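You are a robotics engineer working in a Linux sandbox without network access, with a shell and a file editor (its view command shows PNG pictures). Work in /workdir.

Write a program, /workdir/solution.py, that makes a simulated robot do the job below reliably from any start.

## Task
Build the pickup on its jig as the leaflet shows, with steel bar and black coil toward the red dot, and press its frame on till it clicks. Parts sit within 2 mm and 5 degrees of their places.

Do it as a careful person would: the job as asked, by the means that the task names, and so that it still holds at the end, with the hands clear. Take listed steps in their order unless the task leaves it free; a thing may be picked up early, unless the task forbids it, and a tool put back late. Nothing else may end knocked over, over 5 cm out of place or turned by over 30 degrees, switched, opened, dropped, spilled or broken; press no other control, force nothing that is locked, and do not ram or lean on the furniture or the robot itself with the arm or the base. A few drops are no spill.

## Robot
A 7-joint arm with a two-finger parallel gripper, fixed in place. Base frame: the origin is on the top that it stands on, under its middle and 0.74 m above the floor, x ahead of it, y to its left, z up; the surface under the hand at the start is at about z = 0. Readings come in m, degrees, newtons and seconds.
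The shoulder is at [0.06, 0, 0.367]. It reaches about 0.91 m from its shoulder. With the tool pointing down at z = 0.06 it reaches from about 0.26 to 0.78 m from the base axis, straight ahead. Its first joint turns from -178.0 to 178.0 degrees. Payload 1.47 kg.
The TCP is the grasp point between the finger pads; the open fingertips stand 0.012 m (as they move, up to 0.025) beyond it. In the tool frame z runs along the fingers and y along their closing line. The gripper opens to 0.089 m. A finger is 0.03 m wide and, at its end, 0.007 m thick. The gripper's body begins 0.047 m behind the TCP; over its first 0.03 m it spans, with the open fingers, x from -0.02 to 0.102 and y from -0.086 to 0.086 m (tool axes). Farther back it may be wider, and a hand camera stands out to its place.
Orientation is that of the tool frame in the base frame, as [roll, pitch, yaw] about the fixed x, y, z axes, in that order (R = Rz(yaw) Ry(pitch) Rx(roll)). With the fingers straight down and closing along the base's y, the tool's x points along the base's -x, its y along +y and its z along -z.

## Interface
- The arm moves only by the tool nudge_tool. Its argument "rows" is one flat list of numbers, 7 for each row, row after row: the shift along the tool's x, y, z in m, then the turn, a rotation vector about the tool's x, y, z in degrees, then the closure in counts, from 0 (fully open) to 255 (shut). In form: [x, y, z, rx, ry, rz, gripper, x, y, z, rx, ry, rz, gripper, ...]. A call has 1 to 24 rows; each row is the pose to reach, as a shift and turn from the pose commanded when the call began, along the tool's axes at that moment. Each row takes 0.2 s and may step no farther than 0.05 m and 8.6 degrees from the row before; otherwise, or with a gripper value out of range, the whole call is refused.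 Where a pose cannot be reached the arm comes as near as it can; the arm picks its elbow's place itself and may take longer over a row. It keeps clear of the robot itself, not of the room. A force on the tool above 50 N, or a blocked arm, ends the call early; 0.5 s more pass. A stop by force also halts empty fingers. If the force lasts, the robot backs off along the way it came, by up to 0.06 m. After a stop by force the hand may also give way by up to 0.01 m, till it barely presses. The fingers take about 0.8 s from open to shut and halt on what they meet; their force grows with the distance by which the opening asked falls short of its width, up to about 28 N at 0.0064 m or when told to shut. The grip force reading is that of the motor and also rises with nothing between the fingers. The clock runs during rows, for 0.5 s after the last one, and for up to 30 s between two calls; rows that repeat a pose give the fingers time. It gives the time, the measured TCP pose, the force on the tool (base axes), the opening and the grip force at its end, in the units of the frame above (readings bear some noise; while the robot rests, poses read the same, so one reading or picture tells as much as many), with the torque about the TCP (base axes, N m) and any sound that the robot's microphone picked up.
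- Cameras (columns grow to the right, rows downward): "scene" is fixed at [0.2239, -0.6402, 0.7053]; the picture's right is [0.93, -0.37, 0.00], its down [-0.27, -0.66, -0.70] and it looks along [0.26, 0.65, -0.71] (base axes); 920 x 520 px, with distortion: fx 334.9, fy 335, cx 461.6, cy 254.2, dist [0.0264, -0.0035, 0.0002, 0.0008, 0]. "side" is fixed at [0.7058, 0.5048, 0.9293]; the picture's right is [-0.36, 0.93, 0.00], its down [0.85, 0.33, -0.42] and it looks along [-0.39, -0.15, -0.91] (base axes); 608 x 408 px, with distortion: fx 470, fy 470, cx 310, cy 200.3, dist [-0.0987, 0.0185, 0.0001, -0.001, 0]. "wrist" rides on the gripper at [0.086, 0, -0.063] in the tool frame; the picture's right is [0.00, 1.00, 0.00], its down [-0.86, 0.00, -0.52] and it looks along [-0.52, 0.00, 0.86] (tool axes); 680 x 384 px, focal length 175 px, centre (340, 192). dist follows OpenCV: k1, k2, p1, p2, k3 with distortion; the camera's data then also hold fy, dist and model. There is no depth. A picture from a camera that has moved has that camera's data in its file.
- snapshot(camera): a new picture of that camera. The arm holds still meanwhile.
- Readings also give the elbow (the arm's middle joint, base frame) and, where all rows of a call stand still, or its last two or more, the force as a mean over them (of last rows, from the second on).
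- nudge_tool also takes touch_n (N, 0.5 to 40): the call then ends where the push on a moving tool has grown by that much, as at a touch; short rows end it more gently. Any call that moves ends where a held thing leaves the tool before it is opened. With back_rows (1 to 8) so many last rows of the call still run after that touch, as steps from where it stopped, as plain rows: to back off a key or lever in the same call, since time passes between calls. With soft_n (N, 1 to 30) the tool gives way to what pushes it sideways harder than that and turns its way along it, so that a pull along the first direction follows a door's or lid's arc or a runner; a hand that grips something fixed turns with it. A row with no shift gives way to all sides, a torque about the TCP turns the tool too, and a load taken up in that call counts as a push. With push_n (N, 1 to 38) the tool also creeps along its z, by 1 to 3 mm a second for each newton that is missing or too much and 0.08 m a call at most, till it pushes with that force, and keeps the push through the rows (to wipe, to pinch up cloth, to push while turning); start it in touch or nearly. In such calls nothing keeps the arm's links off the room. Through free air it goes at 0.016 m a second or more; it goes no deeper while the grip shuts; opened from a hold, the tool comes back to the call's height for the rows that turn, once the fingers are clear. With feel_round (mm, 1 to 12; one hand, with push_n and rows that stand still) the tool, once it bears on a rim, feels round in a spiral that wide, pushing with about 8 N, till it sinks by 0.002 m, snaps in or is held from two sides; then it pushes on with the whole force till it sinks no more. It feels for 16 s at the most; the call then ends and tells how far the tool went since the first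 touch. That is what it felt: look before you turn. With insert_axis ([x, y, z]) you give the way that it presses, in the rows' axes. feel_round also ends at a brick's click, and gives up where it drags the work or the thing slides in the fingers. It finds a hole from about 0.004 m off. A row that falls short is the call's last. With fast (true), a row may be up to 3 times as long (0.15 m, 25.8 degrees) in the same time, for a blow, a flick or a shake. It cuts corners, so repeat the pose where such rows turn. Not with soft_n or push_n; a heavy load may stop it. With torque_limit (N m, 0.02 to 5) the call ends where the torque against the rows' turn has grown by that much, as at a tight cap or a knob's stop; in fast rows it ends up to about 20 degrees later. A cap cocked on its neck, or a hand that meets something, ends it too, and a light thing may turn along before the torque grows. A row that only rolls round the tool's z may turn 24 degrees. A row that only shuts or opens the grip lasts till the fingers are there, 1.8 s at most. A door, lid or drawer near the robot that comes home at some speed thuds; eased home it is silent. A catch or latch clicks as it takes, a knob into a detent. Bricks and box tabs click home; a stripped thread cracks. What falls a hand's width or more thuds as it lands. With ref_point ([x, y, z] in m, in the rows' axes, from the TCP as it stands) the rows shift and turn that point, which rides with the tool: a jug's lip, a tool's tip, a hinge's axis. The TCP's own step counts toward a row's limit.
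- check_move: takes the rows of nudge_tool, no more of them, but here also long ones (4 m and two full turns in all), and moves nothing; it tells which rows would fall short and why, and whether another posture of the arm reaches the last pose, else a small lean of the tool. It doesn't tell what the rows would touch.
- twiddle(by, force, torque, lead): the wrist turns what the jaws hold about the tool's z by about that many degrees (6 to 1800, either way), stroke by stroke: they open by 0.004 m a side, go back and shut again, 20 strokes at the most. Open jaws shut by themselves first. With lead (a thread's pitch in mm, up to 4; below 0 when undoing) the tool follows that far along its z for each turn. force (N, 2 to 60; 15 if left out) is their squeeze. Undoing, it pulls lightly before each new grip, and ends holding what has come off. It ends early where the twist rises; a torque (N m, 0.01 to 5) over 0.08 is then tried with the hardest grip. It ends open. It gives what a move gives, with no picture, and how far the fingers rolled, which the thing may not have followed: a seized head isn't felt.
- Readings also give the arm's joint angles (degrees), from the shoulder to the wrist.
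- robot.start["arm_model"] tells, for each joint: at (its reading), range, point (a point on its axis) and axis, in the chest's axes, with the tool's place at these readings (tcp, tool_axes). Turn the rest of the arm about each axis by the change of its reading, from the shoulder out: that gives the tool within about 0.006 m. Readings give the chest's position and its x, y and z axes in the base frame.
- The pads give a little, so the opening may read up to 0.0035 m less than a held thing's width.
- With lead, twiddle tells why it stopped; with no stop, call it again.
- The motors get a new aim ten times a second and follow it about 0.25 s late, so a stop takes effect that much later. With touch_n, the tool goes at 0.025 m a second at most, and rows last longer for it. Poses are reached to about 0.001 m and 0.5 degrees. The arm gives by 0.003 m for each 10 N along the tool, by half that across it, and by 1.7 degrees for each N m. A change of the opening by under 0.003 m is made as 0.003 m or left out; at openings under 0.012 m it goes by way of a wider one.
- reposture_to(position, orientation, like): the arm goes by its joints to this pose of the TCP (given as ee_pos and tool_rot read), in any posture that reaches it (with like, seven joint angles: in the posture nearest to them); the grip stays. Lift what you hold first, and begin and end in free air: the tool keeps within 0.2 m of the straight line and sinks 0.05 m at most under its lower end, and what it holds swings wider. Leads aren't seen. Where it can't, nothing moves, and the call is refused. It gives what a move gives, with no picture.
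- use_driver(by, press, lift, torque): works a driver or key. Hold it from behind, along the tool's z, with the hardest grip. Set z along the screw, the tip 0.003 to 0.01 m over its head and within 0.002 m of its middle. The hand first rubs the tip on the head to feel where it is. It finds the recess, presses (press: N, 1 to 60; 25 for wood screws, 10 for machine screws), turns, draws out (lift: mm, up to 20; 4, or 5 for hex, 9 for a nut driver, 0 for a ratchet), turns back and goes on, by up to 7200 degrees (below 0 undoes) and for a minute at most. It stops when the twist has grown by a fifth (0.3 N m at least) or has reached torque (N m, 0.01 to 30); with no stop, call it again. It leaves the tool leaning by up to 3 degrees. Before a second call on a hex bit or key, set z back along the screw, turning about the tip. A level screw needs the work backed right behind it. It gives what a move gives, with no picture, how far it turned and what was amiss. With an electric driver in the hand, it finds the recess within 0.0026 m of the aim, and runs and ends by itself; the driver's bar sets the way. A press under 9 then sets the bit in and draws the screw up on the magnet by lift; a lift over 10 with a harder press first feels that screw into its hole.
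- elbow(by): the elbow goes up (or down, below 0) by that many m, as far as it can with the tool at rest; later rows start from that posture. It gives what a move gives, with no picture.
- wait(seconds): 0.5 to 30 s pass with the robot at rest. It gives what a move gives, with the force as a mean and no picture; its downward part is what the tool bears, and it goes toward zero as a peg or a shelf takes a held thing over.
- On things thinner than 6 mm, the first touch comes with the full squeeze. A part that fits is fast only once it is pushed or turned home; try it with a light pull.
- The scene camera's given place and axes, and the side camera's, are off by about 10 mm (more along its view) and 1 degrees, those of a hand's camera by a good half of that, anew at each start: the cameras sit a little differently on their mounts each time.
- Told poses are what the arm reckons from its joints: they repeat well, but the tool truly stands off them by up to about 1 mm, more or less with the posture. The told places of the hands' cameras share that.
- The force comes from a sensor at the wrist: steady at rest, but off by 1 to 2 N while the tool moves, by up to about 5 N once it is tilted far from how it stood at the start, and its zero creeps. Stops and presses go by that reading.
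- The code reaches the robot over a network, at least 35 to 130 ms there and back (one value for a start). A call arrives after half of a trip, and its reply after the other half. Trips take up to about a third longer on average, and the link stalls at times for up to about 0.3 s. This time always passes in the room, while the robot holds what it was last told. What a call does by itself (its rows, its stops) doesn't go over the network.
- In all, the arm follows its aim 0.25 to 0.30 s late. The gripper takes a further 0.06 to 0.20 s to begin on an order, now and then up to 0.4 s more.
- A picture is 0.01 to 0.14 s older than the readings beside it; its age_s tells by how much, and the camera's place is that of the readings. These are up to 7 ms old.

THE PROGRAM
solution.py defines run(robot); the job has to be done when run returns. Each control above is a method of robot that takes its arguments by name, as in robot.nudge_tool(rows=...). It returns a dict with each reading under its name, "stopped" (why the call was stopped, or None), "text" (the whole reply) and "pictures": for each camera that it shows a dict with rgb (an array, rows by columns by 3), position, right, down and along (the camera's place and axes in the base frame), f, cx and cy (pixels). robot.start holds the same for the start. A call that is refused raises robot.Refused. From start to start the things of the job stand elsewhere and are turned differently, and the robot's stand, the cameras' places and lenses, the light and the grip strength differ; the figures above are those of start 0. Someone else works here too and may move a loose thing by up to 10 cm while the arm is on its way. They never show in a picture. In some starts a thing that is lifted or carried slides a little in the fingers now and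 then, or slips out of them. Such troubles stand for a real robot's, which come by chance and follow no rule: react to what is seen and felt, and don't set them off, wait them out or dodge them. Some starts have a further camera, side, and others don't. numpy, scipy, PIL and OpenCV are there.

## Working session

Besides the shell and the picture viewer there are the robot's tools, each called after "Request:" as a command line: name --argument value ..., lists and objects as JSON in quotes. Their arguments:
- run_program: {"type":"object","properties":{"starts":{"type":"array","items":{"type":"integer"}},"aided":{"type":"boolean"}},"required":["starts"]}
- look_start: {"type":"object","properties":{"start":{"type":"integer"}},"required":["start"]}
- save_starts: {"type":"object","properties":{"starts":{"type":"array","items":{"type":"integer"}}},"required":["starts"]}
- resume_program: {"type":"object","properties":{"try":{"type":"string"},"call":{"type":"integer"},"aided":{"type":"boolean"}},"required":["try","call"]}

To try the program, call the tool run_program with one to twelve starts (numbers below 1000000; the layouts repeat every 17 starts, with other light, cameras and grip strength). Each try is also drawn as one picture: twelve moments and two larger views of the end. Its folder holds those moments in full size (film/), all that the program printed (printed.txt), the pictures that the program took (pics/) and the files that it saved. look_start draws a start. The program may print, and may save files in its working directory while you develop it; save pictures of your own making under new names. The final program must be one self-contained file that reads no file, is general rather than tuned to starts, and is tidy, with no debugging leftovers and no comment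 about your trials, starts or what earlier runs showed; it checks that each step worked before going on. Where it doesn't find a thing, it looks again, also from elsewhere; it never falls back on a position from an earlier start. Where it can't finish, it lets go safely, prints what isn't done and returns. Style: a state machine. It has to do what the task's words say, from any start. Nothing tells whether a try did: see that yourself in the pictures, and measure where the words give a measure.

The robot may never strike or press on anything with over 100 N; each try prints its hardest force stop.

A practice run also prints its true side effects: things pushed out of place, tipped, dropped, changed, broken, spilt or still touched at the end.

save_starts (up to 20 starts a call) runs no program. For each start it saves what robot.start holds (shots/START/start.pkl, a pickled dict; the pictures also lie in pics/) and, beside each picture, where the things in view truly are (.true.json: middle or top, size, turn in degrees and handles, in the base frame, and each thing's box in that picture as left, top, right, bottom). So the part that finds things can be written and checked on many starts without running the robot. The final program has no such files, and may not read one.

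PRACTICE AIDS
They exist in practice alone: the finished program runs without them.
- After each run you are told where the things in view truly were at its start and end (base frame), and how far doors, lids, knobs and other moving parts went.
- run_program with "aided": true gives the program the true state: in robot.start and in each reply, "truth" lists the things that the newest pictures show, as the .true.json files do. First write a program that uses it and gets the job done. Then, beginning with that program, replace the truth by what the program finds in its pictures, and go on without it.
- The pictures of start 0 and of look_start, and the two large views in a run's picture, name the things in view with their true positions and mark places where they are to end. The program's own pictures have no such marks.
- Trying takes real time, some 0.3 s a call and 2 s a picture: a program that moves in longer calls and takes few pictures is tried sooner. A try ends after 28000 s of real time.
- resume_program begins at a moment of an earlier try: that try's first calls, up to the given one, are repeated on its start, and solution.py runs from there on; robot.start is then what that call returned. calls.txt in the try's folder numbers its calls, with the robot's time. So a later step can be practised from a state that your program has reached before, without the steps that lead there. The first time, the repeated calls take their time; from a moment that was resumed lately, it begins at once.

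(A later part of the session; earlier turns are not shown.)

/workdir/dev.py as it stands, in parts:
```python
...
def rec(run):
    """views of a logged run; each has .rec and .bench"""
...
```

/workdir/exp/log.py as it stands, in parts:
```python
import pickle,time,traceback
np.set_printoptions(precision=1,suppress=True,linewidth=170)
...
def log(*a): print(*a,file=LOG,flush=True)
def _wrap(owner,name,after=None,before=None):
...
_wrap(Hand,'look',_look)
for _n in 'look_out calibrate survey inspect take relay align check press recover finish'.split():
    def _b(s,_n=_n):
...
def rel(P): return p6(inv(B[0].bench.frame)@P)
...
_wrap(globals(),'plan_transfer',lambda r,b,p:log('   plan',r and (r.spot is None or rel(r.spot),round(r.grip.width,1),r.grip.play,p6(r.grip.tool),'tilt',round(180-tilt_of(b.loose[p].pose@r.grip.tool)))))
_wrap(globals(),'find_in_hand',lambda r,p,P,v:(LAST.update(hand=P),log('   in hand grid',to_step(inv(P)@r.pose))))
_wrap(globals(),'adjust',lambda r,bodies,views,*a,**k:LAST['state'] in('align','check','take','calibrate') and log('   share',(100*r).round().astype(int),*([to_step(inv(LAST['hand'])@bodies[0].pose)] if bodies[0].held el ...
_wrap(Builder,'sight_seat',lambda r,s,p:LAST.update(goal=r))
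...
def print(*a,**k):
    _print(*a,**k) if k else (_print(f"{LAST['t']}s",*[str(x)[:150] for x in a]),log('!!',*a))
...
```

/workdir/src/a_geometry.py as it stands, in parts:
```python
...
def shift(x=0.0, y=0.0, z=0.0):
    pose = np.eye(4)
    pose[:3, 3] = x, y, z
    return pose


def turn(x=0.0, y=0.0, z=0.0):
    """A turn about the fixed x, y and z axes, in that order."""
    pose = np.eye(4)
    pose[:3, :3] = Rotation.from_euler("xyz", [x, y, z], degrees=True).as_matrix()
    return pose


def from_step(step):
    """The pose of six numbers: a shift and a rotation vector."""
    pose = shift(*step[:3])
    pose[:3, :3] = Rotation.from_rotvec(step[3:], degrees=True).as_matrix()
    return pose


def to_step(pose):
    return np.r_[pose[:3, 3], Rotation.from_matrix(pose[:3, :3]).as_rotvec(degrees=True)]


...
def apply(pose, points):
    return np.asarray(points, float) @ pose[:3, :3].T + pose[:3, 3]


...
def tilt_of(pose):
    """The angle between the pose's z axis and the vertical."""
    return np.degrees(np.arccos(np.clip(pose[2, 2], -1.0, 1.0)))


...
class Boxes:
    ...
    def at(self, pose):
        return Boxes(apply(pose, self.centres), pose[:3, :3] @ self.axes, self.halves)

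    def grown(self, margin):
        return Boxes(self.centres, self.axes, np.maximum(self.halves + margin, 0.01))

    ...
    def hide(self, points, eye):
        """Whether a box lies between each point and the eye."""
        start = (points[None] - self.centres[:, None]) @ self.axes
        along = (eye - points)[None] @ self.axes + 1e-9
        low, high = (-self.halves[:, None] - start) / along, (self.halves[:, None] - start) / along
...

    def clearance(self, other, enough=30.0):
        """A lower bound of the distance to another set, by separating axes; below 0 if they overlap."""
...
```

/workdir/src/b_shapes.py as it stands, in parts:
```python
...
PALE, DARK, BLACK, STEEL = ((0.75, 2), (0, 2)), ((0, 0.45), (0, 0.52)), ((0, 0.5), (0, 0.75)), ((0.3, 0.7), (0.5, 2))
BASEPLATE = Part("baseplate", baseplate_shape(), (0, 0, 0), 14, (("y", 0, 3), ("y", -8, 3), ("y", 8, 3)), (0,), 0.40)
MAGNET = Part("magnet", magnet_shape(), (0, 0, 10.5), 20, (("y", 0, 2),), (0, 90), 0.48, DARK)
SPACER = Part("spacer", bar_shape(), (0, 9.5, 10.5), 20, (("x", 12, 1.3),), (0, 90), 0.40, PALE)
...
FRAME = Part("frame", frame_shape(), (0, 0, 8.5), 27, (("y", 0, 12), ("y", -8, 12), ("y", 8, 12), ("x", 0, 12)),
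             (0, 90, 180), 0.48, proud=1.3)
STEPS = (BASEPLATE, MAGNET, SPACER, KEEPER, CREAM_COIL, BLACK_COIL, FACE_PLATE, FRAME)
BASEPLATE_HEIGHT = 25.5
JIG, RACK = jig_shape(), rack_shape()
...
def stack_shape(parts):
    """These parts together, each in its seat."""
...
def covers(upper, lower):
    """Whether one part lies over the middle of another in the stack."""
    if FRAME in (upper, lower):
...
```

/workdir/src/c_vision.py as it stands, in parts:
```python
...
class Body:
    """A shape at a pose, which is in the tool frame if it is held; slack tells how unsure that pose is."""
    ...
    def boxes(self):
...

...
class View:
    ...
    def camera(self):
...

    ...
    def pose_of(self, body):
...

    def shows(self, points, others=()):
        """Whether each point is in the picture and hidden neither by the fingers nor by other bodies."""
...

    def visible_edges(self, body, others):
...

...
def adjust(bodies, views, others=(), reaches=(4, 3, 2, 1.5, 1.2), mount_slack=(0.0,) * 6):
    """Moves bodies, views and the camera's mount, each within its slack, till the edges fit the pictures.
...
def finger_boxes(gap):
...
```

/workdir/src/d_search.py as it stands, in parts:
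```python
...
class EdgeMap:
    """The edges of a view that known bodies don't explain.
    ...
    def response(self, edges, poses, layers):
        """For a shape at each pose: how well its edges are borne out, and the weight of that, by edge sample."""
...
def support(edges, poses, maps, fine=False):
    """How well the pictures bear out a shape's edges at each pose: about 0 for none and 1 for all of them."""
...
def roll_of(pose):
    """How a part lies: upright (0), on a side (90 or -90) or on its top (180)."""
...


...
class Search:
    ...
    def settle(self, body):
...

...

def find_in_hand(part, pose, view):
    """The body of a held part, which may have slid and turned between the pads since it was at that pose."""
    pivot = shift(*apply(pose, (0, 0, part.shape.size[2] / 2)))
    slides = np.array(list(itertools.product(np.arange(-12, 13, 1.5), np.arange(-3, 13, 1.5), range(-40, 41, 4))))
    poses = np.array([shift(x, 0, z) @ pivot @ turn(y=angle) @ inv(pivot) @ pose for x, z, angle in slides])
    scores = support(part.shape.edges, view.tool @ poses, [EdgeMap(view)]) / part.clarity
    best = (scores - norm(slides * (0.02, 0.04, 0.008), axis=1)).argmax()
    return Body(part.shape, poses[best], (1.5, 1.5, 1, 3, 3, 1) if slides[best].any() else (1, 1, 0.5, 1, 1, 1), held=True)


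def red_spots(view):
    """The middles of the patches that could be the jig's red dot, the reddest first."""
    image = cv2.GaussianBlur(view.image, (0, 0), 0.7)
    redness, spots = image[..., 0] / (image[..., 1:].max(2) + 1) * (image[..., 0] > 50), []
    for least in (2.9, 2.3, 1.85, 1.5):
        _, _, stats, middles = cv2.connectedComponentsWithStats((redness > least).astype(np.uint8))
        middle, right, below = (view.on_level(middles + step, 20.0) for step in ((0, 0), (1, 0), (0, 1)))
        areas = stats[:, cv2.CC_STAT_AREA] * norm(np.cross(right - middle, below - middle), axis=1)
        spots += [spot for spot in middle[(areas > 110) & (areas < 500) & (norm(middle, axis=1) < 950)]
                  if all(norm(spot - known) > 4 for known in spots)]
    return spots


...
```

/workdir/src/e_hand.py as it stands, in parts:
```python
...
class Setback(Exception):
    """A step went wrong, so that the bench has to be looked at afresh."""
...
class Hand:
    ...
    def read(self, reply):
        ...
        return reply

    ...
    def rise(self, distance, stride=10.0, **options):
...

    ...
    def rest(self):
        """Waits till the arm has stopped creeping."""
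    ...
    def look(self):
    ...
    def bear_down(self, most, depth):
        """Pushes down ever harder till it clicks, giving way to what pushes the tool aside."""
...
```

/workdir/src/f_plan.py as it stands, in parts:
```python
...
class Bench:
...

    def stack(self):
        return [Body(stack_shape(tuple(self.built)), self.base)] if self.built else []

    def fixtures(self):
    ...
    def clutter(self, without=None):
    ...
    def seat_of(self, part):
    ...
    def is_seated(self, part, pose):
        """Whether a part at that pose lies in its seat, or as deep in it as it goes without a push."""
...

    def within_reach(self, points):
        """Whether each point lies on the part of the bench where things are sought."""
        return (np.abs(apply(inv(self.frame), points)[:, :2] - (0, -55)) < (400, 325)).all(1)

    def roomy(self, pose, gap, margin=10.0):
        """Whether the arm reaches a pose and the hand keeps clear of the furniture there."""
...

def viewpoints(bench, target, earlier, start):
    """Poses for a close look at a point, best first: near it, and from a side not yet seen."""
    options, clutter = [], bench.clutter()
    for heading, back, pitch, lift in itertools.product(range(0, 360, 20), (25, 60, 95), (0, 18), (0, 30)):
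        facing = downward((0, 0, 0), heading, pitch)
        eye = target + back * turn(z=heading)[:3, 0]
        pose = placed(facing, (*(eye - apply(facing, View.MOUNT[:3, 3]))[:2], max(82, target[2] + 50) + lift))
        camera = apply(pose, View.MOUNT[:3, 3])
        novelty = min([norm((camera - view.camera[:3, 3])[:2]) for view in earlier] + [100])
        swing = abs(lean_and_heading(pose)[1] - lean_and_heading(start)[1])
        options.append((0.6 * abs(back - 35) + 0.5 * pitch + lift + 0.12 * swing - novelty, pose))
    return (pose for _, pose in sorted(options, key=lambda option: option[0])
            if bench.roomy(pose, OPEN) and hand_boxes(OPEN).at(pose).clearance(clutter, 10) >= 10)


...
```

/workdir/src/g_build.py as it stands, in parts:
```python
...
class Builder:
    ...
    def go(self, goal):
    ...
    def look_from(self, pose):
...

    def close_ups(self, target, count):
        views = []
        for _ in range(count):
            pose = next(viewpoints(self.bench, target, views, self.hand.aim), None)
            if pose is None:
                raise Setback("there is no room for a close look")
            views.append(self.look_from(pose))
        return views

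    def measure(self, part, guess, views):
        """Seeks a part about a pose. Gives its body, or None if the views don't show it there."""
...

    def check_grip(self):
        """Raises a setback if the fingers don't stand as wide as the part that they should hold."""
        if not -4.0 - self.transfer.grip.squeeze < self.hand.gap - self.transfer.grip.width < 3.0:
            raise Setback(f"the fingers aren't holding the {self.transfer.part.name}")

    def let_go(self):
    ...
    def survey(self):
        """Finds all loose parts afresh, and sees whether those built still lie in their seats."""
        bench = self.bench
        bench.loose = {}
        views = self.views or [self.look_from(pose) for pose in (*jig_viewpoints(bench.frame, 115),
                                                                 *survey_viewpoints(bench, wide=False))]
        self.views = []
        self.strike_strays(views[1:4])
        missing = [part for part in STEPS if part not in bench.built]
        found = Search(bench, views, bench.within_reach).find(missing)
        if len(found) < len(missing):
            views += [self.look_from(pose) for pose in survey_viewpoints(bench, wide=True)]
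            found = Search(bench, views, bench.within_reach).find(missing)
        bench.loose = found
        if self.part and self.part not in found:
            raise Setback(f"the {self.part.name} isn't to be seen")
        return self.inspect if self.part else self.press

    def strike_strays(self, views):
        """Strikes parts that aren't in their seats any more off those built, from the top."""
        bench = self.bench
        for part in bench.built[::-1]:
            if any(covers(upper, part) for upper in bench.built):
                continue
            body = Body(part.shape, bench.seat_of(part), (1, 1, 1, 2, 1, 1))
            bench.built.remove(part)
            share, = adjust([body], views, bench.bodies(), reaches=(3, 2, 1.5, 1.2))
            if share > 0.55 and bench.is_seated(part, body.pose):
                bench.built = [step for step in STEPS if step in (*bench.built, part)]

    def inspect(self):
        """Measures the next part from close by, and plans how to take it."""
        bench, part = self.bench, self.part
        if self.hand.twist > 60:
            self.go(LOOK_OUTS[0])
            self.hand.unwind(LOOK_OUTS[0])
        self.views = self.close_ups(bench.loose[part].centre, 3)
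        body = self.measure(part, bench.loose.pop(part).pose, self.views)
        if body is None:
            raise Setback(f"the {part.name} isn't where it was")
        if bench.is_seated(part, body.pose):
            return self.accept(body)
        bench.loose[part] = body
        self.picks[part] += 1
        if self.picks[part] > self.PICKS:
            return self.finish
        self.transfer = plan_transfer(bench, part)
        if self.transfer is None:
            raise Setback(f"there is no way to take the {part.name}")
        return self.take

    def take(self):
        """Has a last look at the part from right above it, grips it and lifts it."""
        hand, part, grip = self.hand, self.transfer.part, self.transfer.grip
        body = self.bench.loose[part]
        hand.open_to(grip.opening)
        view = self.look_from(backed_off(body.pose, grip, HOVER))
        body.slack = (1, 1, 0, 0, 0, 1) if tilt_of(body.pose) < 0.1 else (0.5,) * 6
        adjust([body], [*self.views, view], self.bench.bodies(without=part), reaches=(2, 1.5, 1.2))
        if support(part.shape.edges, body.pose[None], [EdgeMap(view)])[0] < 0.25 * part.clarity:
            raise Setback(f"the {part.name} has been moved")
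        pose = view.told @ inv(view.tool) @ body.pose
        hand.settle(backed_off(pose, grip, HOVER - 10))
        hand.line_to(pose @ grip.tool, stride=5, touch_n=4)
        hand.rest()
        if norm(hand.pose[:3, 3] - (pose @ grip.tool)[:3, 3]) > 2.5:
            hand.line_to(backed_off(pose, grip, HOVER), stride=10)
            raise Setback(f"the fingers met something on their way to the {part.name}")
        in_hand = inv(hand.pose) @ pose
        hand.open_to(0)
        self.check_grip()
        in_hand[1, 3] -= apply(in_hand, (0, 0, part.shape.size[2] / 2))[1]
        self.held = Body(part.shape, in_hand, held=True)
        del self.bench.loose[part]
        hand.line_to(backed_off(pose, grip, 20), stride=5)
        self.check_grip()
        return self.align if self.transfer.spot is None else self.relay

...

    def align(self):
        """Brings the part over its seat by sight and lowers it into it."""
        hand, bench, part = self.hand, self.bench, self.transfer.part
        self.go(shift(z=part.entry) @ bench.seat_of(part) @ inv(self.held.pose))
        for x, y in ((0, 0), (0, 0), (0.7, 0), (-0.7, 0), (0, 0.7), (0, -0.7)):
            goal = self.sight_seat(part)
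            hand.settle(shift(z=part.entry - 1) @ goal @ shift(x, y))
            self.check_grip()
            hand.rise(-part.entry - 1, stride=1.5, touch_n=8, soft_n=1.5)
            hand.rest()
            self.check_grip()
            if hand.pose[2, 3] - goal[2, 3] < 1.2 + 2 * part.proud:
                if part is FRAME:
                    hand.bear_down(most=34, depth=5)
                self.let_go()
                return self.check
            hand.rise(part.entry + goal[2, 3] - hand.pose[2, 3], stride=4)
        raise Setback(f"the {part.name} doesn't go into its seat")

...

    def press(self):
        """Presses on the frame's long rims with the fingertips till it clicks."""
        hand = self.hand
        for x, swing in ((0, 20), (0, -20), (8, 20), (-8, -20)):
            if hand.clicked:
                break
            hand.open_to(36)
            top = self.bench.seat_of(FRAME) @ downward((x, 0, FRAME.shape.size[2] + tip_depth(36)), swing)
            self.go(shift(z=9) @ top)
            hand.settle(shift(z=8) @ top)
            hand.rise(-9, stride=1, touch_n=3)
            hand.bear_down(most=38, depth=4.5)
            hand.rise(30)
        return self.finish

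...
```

```bash
cd /workdir && export OMP_NUM_THREADS=1; python3 - <<'EOF'
s=open('src/d_search.py').read()
a=s.index("def find_in_hand("); b=s.index("def red_spots(")
s=s[:a]+'''def clear_share(body, views, maps, others, edges_of=None):
    """The mean agreement of the pictures with a body's visible edges; edges_of may pick among them."""
    found = sought = 0.0
    for view, edge_map in zip(views, maps):
        edges = view.visible_edges(body, [body, *others])
        edges = edges_of(edges, view) if edges_of else edges
        if len(edges):
            agreement, weight = edge_map.response(edges, view.pose_of(body)[None], edge_map.fine)
            found, sought = found + agreement.sum(), sought + weight.sum()
    return found / (sought + 3)


def presence(part, body, under, views):
    """About 1 if the views show a part on the bodies under it, and about 0 or less if they don't.

    Its own edges count where those bodies don't explain them, and the edges that it should hide count against it.
    """
    own = clear_share(body, views, [EdgeMap(view, under) for view in views], under) / part.clarity
    cover, base = body.boxes.grown(-1), under[-1]
    hidden = clear_share(base, views, [EdgeMap(view) for view in views], under,
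                         lambda edges, view: edges[cover.hide(apply(base.pose, edges[:, 0]), view.camera[:3, 3])])
    return own - 2 * hidden


def find_in_hand(part, pose, view):
    """The body of a held part, which may have slid and turned between the pads, and how clearly it shows.

    One view tells little of the distance, so a slide is taken to be downward where that fits as well.
    """
    pivot, maps = shift(*apply(pose, (0, 0, part.shape.size[2] / 2))), [EdgeMap(view)]
    odds = np.array((0.1, 0.1, 0.03, 0.03, 0.015, 0.03))
    slides = np.array(list(itertools.product(range(-6, 7, 2), [0], range(13), [0], range(-32, 33, 4), [0])))
    poses = np.array([pivot @ from_step(slide) @ inv(pivot) @ pose for slide in slides])
    scores = support(part.shape.edges, view.tool @ poses, maps) / part.clarity - norm(slides * odds, axis=1)
    fits = []
    for guess in (pose, *poses[np.argsort(-scores)[:6]]):
        body = Body(part.shape, guess, (0.5, 0.5, 1.5, 2, 2, 0.7), held=True)
        adjust([body], [view], reaches=(2, 1.5, 1.2, 1.2))
        score = clear_share(body, [view], maps, ()) / part.clarity
        fits.append((score - norm(odds * to_step(inv(pivot) @ body.pose @ inv(pose) @ pivot)), score, body))
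    _, score, body = max(fits, key=lambda fit: fit[0])
    return body, score


'''+s[b:]
open('src/d_search.py','w').write(s)

s=open('src/f_plan.py').read()
s=s.replace('''    def stack(self):
        return [Body(stack_shape(tuple(self.built)), self.base)] if self.built else []
''','''    def stack(self, without=None):
        parts = tuple(part for part in self.built if part is not without)
        return [Body(stack_shape(parts), self.base)] if parts else []
''')
s=s.replace('''    def within_reach(self''','''    def seen_seated(self, part, views):
        """A part's body if the views show it in its seat, else None."""
        body, under = Body(part.shape, self.seat_of(part), (1, 1, 1, 2, 1, 1)), [self.jig, *self.stack(without=part)]
        adjust([body, self.jig], views, under[1:], reaches=(3, 2, 1.5, 1.2))
        return body if presence(part, body, under, views) > 0.45 and self.is_seated(part, body.pose) else None

    def strays(self, views):
        """Strikes parts that the views don't show in their seats off those built, from the top, and gives them."""
        struck = []
        for part in self.built[::-1]:
            if not any(covers(upper, part) for upper in self.built) and not self.seen_seated(part, views):
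                self.built.remove(part)
                struck.append(part)
        return struck

    def within_reach(self''')
s=s.replace("def viewpoints(bench, target, earlier, start):\n    \"\"\"Poses for a close look at a point, best first: near it, and from a side not yet seen.\"\"\"","def viewpoints(bench, target, aside, earlier, start):\n    \"\"\"Poses for a close look at a point, best first: about so far aside of it, and from a side not yet seen.\"\"\"")
s=s.replace("0.6 * abs(back - 35)","0.6 * abs(back - aside)")
open('src/f_plan.py','w').write(s)

s=open('src/g_build.py').read()
a=s.index("    def strike_strays"); b=s.index("    def inspect(")
s=s[:a]+s[b:]
s=s.replace('''        self.strike_strays(views[1:4])
''','''        bench.strays(views[1:4])
        while self.part and (body := bench.seen_seated(self.part, views[1:4])):
            self.book(body)
''')
s=s.replace('''    def close_ups(self, target, count):
        views = []
        for _ in range(count):
            pose = next(viewpoints(self.bench, target, views, self.hand.aim), None)''','''    def close_ups(self, target, asides):
        views = []
        for aside in asides:
            pose = next(viewpoints(self.bench, target, aside, views, self.hand.aim), None)''')
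s=s.replace('''        self.views = self.close_ups(bench.loose[part].centre, 3)
        body = self.measure(part, bench.loose.pop(part).pose, self.views)
        if body is None:
            raise Setback(f"the {part.name} isn't where it was")
        if bench.is_seated(part, body.pose):
            return self.accept(body)
''','''        guess = bench.loose[part]
        self.views = self.close_ups(guess.centre, (35, 95, 95, 95, 95) if roll_of(guess.pose) else (35, 35, 35))
        del bench.loose[part]
        body = norm(guess.centre - bench.seat_of(part)[:3, 3]) < 30 and bench.seen_seated(part, self.views)
        if body:
            return self.accept(body)
        body = self.measure(part, guess.pose, self.views)
        if body is None:
            raise Setback(f"the {part.name} isn't where it was")
''')
a=s.index("    def align("); b=s.index("    def press(")
s=s[:a]+'''    def approach(self):
        """Carries the part to the jig and, looking past it, makes sure that the stack is as it was left."""
        bench, part = self.bench, self.transfer.part
        hover = shift(z=part.entry + 8) @ bench.seat_of(part) @ inv(self.held.pose)
        poses = [hover @ shift(-past) for past in (55, 45, 35) if bench.roomy(hover @ shift(-past), self.hand.gap, 6)]
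        if bench.built and poses:
            view = self.look_from(poses[0])
            for stray in bench.strays([view]):
                raise Setback(f"the {stray.name} isn't in its seat any more")
            stack, = bench.stack()
            stack.slack = (0.6, 0.6, 0, 0, 0, 0.5)
            adjust([stack, bench.jig], [view], reaches=(2, 1.5, 1.2))
            bench.base = stack.pose
        return self.insert

    def insert(self):
        """Brings the part over its seat by sight and lowers it into it; where it catches, it tries anew."""
        hand, bench, part = self.hand, self.bench, self.transfer.part
        self.go(shift(z=part.entry) @ bench.seat_of(part) @ inv(self.held.pose))
        for x, y in ((0, 0), (0, 0), (0.8, 0), (-0.8, 0), (0, 0.7), (0, -0.7), (1.6, 0), (-1.6, 0)):
            goal = self.sight_seat(part)
            hand.settle(shift(z=part.entry - 1) @ goal @ shift(x, y))
            self.check_grip()
            hand.rise(-part.entry - 1, stride=1.5, touch_n=8, soft_n=1.5)
            hand.rest()
            self.check_grip()
            if hand.pose[2, 3] - goal[2, 3] < 1.4 + 2 * part.proud:
                if part is FRAME:
                    hand.bear_down(most=34, depth=5)
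                self.let_go()
                return self.check
            hand.rise(part.entry + goal[2, 3] - hand.pose[2, 3], stride=4)
        raise Setback(f"the {part.name} doesn't go into its seat")

    def sight_seat(self, part):
        """Measures the part in the fingers and the jig under it. Gives the tool's pose that seats the part."""
        bench, view = self.bench, self.hand.look()
        self.check_grip()
        self.held, score = find_in_hand(part, self.held.pose, view)
        adjust([bench.jig, *bench.stack()], [view], [self.held], reaches=(3, 2, 1.5, 1.2))
        goal = bench.seat_of(part) @ inv(self.held.pose)
        room = finger_boxes(self.hand.gap).at(goal).clearance(bench.clutter(), 1)
        if score < 0.5 or tilt_of(goal) < 170 or room < -1.2:
            raise Setback(f"the {part.name} has slid too far in the fingers")
        return view.told @ inv(view.tool) @ goal

    def check(self):
        """Sees whether the part that was let go lies in its seat."""
        bench, part = self.bench, self.part
        expected = Body(part.shape, bench.seat_of(part))
        body = bench.seen_seated(part, [self.hand.look(), *self.close_ups(expected.centre, (35,))])
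        if body or (part is FRAME and self.hand.clicked):
            return self.accept(body or expected)
        bench.loose[part] = expected
        return self.inspect

    def accept(self, body):
        """Books a seated part, and gives the state for the next one."""
        self.book(body)
        self.views = []
        if self.part is None:
            return self.press
        return self.inspect if self.part in self.bench.loose else self.survey

'''+s[b:]
s=s.replace("return self.align if self.transfer.spot","return self.approach if self.transfer.spot")
s=s.replace('''    def check_grip(self):''','''    def book(self, body):
        """Counts the part whose turn it was as built. The baseplate sets the place of all others."""
        bench, part = self.bench, self.part
        if part is BASEPLATE:
            x, y, _, _, _, yaw = to_step(inv(bench.base) @ body.pose)
            bench.base = bench.base @ shift(x, y) @ turn(z=yaw)
        bench.built = [step for step in STEPS if step in (*bench.built, part)]

    def check_grip(self):''')
open('src/g_build.py','w').write(s)
s=open('src/b_shapes.py').read()
s=s.replace("BASEPLATE_HEIGHT = 25.5","BASEPLATE_HEIGHT = 25.2")
s=s.replace('(("y", 0, 2),), (0, 90), 0.48, DARK)','(("y", 0, 2), ("x", 0, 3.1)), (0, 90), 0.48, DARK)') if False else s
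open('src/b_shapes.py','w').write(s)
s=open('exp/log.py').read()
s=s.replace("relay align check","relay approach insert check")
s=s.replace("""_wrap(globals(),'find_in_hand',lambda r,p,P,v:(LAST.update(hand=P),log('   in hand grid',to_step(inv(P)@r.pose))))""","""_wrap(globals(),'find_in_hand',lambda r,p,P,v:log('   in hand',round(r[1],2),r[0].pose[:3,3]-P[:3,3],to_step(inv(P)@r[0].pose)[3:],'base',rel(B[0].bench.base)[[0,1,5]]))
_wrap(globals(),'presence',lambda r,p,*a:log('   presence',p.name,round(r,2)))""")
a=s.index("_wrap(globals(),'adjust'"); b=s.index("\n",a)
s=s[:a]+"_wrap(globals(),'adjust',lambda r,bodies,views,*a,**k:LAST['state'] in('take','calibrate') and log('   share',(100*r).round().astype(int)))"+s[b:]
s=s.replace("import pickle,time,traceback","import pickle,time,traceback,warnings\nwarnings.simplefilter('ignore')")
open('exp/log.py','w').write(s)
EOF
grep -h 'seated? baseplate' runs/02[12]*/log.txt
cat > t4.py <<'EOF'
from dev import *
import dev
from multiprocessing import Pool
cv2.setNumThreads(1)
def job(r):
    A=rec(r); out=[]
    for k,v in enumerate(A):
        if v.rec['state'] in('align','insert'):
            b=v.bench; part=next(p for p in STEPS if p not in b.built); P=v.rec['held']
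            best,sc=find_in_hand(part,P,v); 
            pivot = shift(*apply(best.pose, (0, 0, part.shape.size[2] / 2)))
            s=f'{r[-11:]} {k:3d} {part.name:10s} {sc:.2f} {to_step(inv(pivot)@best.pose@inv(P)@pivot).round(1)}'
            errs=[]
            for x,z,a in ((0,3,0),(0,6,0),(3,0,0),(0,2,10),(-2,3,-6)):
                P2=inv(shift(x,0,z)@pivot@turn(y=a)@inv(pivot))@best.pose
                b2=find_in_hand(part,P2,v)[0]
                e=to_step(inv(pivot)@b2.pose@inv(best.pose)@pivot); errs.append('%.1f/%.1f/%.0f'%(e[0],e[2],e[4]))
            out.append(s+'  '+' '.join(errs))
    return out
if __name__=='__main__':
    R=sum(Pool(2).map(job,sorted(glob.glob('runs/02[1-9]_*'))),[]); print('\n'.join(sorted(R,key=lambda s:s[16:20])))
EOF
python3 t4.py
```

```text
   seated? baseplate True [ 0.3  0.1 -0.6  0.7 -0.1  0. ]
   seated? baseplate True [ 0.4 -0.1 -0.5  0.5  0.5  0.1]
   seated? baseplate True [ 0.4 -0.3 -0.2 -0.2  0.3  0.1]
   seated? baseplate True [ 0.4 -0.2 -0.5  0.3  0.2 -0. ]
   seated? baseplate True [-0.   0.3 -0.6  0.8  0.4 -0.4]
021_start41  17 baseplate  1.08 [-0.1  0.2  1.  -0.1  0.3 -0.4]  -0.0/-0.5/-1 -0.0/-0.5/-1 -2.2/0.5/-1 -0.1/-0.3/-1 0.7/-0.6/1
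022_start35  21 baseplate  0.98 [ 0.4  0.2  0.8 -0.3 -0.2 -0.1]  0.1/-0.1/-0 0.2/-0.3/0 -1.9/0.6/0 0.1/-0.1/-1 0.6/-0.7/1
022_start36  17 baseplate  0.90 [ 0.1  0.1  0.1 -0.8 -0.2  0. ]  -0.3/-0.4/1 -0.3/-0.4/1 -1.8/1.1/-0 -0.1/-0.5/1 0.8/-0.8/1
022_start38  17 baseplate  1.15 [-0.3  0.3  0.6 -0.2 -0.4  0.4]  -0.2/-0.5/1 -0.2/-0.5/1 -0.6/-0.1/1 -0.0/-0.5/1 0.7/-0.7/1
022_start41  17 baseplate  1.09 [-0.3  0.1  0.7 -0.6 -0.6 -0. ]  -0.1/0.1/-0 -0.1/0.1/-0 -2.3/1.1/0 -0.1/-0.8/-1 0.8/-0.7/1
022_start35  68 black coil 1.54 [-0.1  0.1 -0.3  0.1  1.  -0. ]  -0.0/-0.1/1 -0.0/-0.1/1 -2.9/2.1/-0 -0.1/0.1/-0 1.4/-1.2/2
022_start35  85 black coil 1.40 [ 0.3  0.1 -0.5  0.   0.1 -0.1]  0.0/-0.1/1 0.0/-0.1/1 -2.7/2.0/-0 -1.4/1.1/-1 1.7/-1.4/2
022_start35 102 black coil 1.47 [ 0.6  0.2 -0.7  0.5  1.1  0.3]  0.3/-0.3/1 0.3/-0.3/1 -2.9/2.0/-0 -0.2/-0.9/-5 1.6/-1.3/2
022_start35 119 black coil 1.65 [ 0.3  0.2 -0.3 -0.4 -0.6  0.1]  -0.7/0.4/1 -0.7/0.4/1 -3.0/2.2/-1 -1.4/1.0/-0 -0.3/0.2/-0
022_start35 120 black coil 1.62 [ 0.2 -0.1 -0.2 -0.2  0.7 -0.2]  0.1/-0.1/0 0.1/-0.1/0 -3.0/2.2/-0 -1.2/1.0/-1 1.3/-1.2/2
022_start35 137 black coil 1.59 [ 0.1  0.  -0.  -0.   1.2  0. ]  -0.2/0.3/-2 -0.2/0.3/-2 -2.6/2.1/-3 -0.8/-0.4/-9 1.3/-1.0/-0
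022_start36  61 black coil 1.69 [ 0.3  0.1 -0.6 -0.3 -1.  -0. ]  0.4/-0.4/2 0.4/-0.4/2 -2.6/2.0/1 0.3/-0.3/0 0.9/-0.8/1
022_start38  64 black coil 1.58 [-0.2  0.1  0.1  0.1 -1.1  0.2]  -0.1/0.1/-0 -0.1/0.1/-0 -2.9/2.0/-1 -0.0/0.1/-1 1.1/-0.7/1
022_start38  90 black coil 1.36 [ 0.   0.2 -0.2 -0.1 -1.5 -0.1]  -0.0/0.0/-0 -0.0/0.0/-0 -3.1/2.0/-1 -0.9/-0.9/-12 0.6/-0.4/0
022_start41  96 black coil 1.99 [-0.4  0.1 -0.1 -0.1  0.7 -0. ]  -0.1/0.0/0 1.1/-0.9/0 -1.6/1.4/-0 -0.2/0.1/-1 0.8/-0.8/0
021_start41  73 cream coil 1.21 [ 0.2  0.1  0.3 -0.1  0.   0.1]  -0.1/0.1/-1 -0.1/0.1/-1 -2.6/1.7/-0 0.3/-0.2/-0 1.0/-0.7/1
022_start35  57 cream coil 1.25 [ 0.2  0.2  0.1  0.1 -0.   0.2]  0.5/-0.4/-0 0.5/-0.4/-0 -1.1/1.0/-0 0.5/-0.4/-0 1.1/-0.9/-0
022_start36  50 cream coil 1.31 [ 0.4  0.3 -0.3 -0.1 -1.6  0. ]  0.2/-0.2/0 0.3/-0.2/1 -2.0/1.6/1 0.4/-0.8/-6 0.9/-0.7/1
022_start38  57 cream coil 1.32 [ 0.2  0.1 -0.1  0.3  0.4  0.1]  0.1/-0.1/0 0.1/-0.1/0 -2.1/1.5/-1 -0.0/0.1/-1 0.6/-0.4/-0
022_start41  85 cream coil 1.38 [-0.1  0.1  2.8  0.2 -0.4  0.1]  -0.1/0.1/-0 -0.1/0.1/-0 -2.8/2.0/-1 -0.2/0.1/-1 1.1/-0.8/1
022_start36  68 face plate 1.36 [ 0.6  0.2 -0.2  0.  -0.7 -0.2]  0.1/-0.2/0 0.1/-0.2/0 -1.7/1.5/-1 0.2/-0.2/0 1.2/-1.1/1
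022_start38  97 face plate 1.56 [ 0.7  0.2  0.2 -0.1 -0.4 -0.4]  0.3/-0.2/0 0.3/-0.2/0 -1.5/1.3/-1 0.4/-0.3/0 1.3/-1.1/1
022_start41 103 face plate 1.05 [ 0.   0.  -0.3 -0.3 -0.2 -0.4]  0.0/-0.0/-0 1.0/-0.8/1 -2.3/2.0/-2 0.3/-0.3/0 1.0/-0.9/1
022_start36  79 frame      1.04 [-0.4  0.3  0.1 -0.2 -0.2  0.2]  0.0/-0.0/0 0.0/-0.0/0 -0.2/0.1/-0 0.1/-0.3/-0 0.7/-0.6/1
022_start36  80 frame      1.10 [ 0.2  0.1 -0.1  0.1  0.1  0. ]  0.1/-0.1/0 0.1/-0.1/0 -0.2/0.1/-0 0.2/-0.3/-0 0.9/-0.4/1
022_start38 104 frame      1.19 [-0.4  0.3  0.1  0.  -0.1  0.5]  0.2/-0.2/0 0.2/-0.2/0 -0.2/0.1/0 -0.3/0.2/-0 0.3/-0.4/1
022_start38 105 frame      1.14 [-0.   0.   0.   0.2  0.1 -0.2]  0.0/-0.0/0 0.0/-0.0/0 -0.2/0.2/-0 0.1/-0.4/1 0.6/-0.5/1
022_start41 110 frame      1.04 [-0.5  0.2  0.   0.3 -0.1  0. ]  -0.1/0.1/-0 -0.1/0.1/-0 -1.2/0.6/0 -0.4/0.3/-0 0.3/-0.6/1
022_start41 111 frame      1.05 [-0.  0.  0. -0. -0. -0.]  -0.0/0.0/-0 -0.0/0.0/-0 -1.1/0.5/0 -0.3/0.3/-0 0.5/-0.8/1
021_start41  28 magnet     0.89 [-0.1  0.2 -0.3 -0.1  0.2  0.1]  0.0/-1.7/-3 0.0/-1.7/-3 -3.1/-1.1/-0 0.5/-2.1/-3 1.4/-1.4/1
022_start35  32 magnet     0.75 [-0.1  0.2  0.5 -0.  -0.4  0.1]  -0.0/0.0/-0 -0.1/-6.3/-4 -2.9/3.1/-2 0.1/-2.4/-5 1.5/-1.7/1
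022_start36  24 magnet     0.87 [-0.1  0.4 -0.3  0.3 -1.   0.3]  0.2/-1.5/-2 0.1/-3.0/-6 -2.4/2.6/-2 0.3/-3.0/-6 1.6/-1.9/2
022_start36  25 magnet     1.00 [-0.1 -0.   0.1 -0.2 -0.2  0. ]  0.0/-2.1/-4 0.0/-2.1/-4 -2.6/2.8/-2 0.4/-2.5/-4 1.6/-2.1/2
022_start38  24 magnet     1.09 [-0.3  0.4 -0.1  0.9 -0.4  0.3]  -0.0/-0.9/-2 -0.1/-0.8/-2 -2.7/2.0/-4 0.1/-0.9/-2 1.4/-2.4/-0
022_start41  28 magnet     0.79 [ 0.   0.2 -0.4 -0.1 -0.6  0.2]  -0.2/-1.4/-3 -0.2/-1.4/-3 -3.1/-0.8/0 0.3/-1.8/-3 1.5/-3.1/-2
021_start41  55 spacer     1.22 [-0.1  0.1  0.2  0.1 -1.2  0.2]  -0.5/0.3/-2 -0.5/0.3/-2 -2.7/1.9/-3 -0.7/0.4/-4 0.9/-0.7/-1
022_start35  43 spacer     1.01 [-0.2  0.2  0.2 -0.1  1.2  0.1]  -0.1/0.1/0 -0.1/0.1/0 -2.6/2.2/-0 -0.2/-0.5/-9 1.2/-0.9/2
022_start36  32 spacer     1.50 [ 0.3  0.2 -0.9 -0.1 -0.3 -0. ]  0.5/-0.4/1 0.5/-0.4/1 -2.1/1.7/0 0.3/-0.3/-2 1.8/-1.4/2
022_start38  31 spacer     1.55 [-0.   0.1 -0.1  0.1 -0.   0.2]  -0.0/0.0/-0 0.2/-0.1/1 -2.5/1.8/-1 0.2/-0.1/-1 1.5/-1.1/2
022_start41  39 spacer     1.40 [-0.2  0.1 -0.4 -0.  -0.8  0.1]  -0.3/0.2/-1 -0.3/0.2/-1 -2.8/2.0/-2 -0.4/0.1/-4 1.0/-0.8/1
021_start41  62 steel bar  1.49 [-0.4  0.2  0.2  0.  -1.2  0.1]  -0.1/0.1/-1 -0.1/0.1/-1 -0.5/0.6/0 -0.1/0.1/-1 0.6/-0.6/1
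022_start35  50 steel bar  0.88 [ 0.1  0.1 -0.1 -0.1  0.4 -0.1]  0.3/-0.2/2 0.3/-0.2/2 -2.4/2.1/-1 0.2/-0.2/-2 1.6/-1.3/3
022_start36  43 steel bar  1.64 [-0.   0.2 -0.2 -0.1  0.6  0.1]  0.0/-0.0/0 -0.0/0.0/0 -0.9/0.9/0 -0.0/-0.2/-2 1.2/-1.2/1
022_start38  46 steel bar  1.73 [-0.   0.1 -0.3 -0.   0.8  0.2]  -0.0/0.0/0 -0.0/0.0/0 -0.7/0.7/0 -0.0/-0.1/-2 1.0/-1.1/1
022_start41  46 steel bar  1.50 [-0.3  0.2  0.2 -0.  -1.6 -0.1]  -0.3/0.2/-0 -0.3/0.2/-0 -2.2/2.2/-2 -0.2/0.1/-1 0.6/-0.6/1
```

```bash
cd /workdir && ls && wc -l src/*.py
```

```text
ba.py
bak
build.py
cal.pkl
cal4.pkl
collect.py
crop.py
dev.py
ev1.py
ev2.py
ev3.py
ev4.py
ev5.py
ev6.py
exp
fitjig.py
fitparts.py
gal.py
geo.py
gt.pkl
jigfit.pkl
jigfit2.pkl
lib0.py
mont.py
partfit.pkl
pics
rectleaf.py
runs
shots
solution.py
src
start0
t1.py
t2.py
t3.py
t4.py
tab.py
v
  126 src/a_geometry.py
  206 src/b_shapes.py
  150 src/c_vision.py
  409 src/d_search.py
  112 src/e_hand.py
  338 src/f_plan.py
  322 src/g_build.py
 1663 total
```

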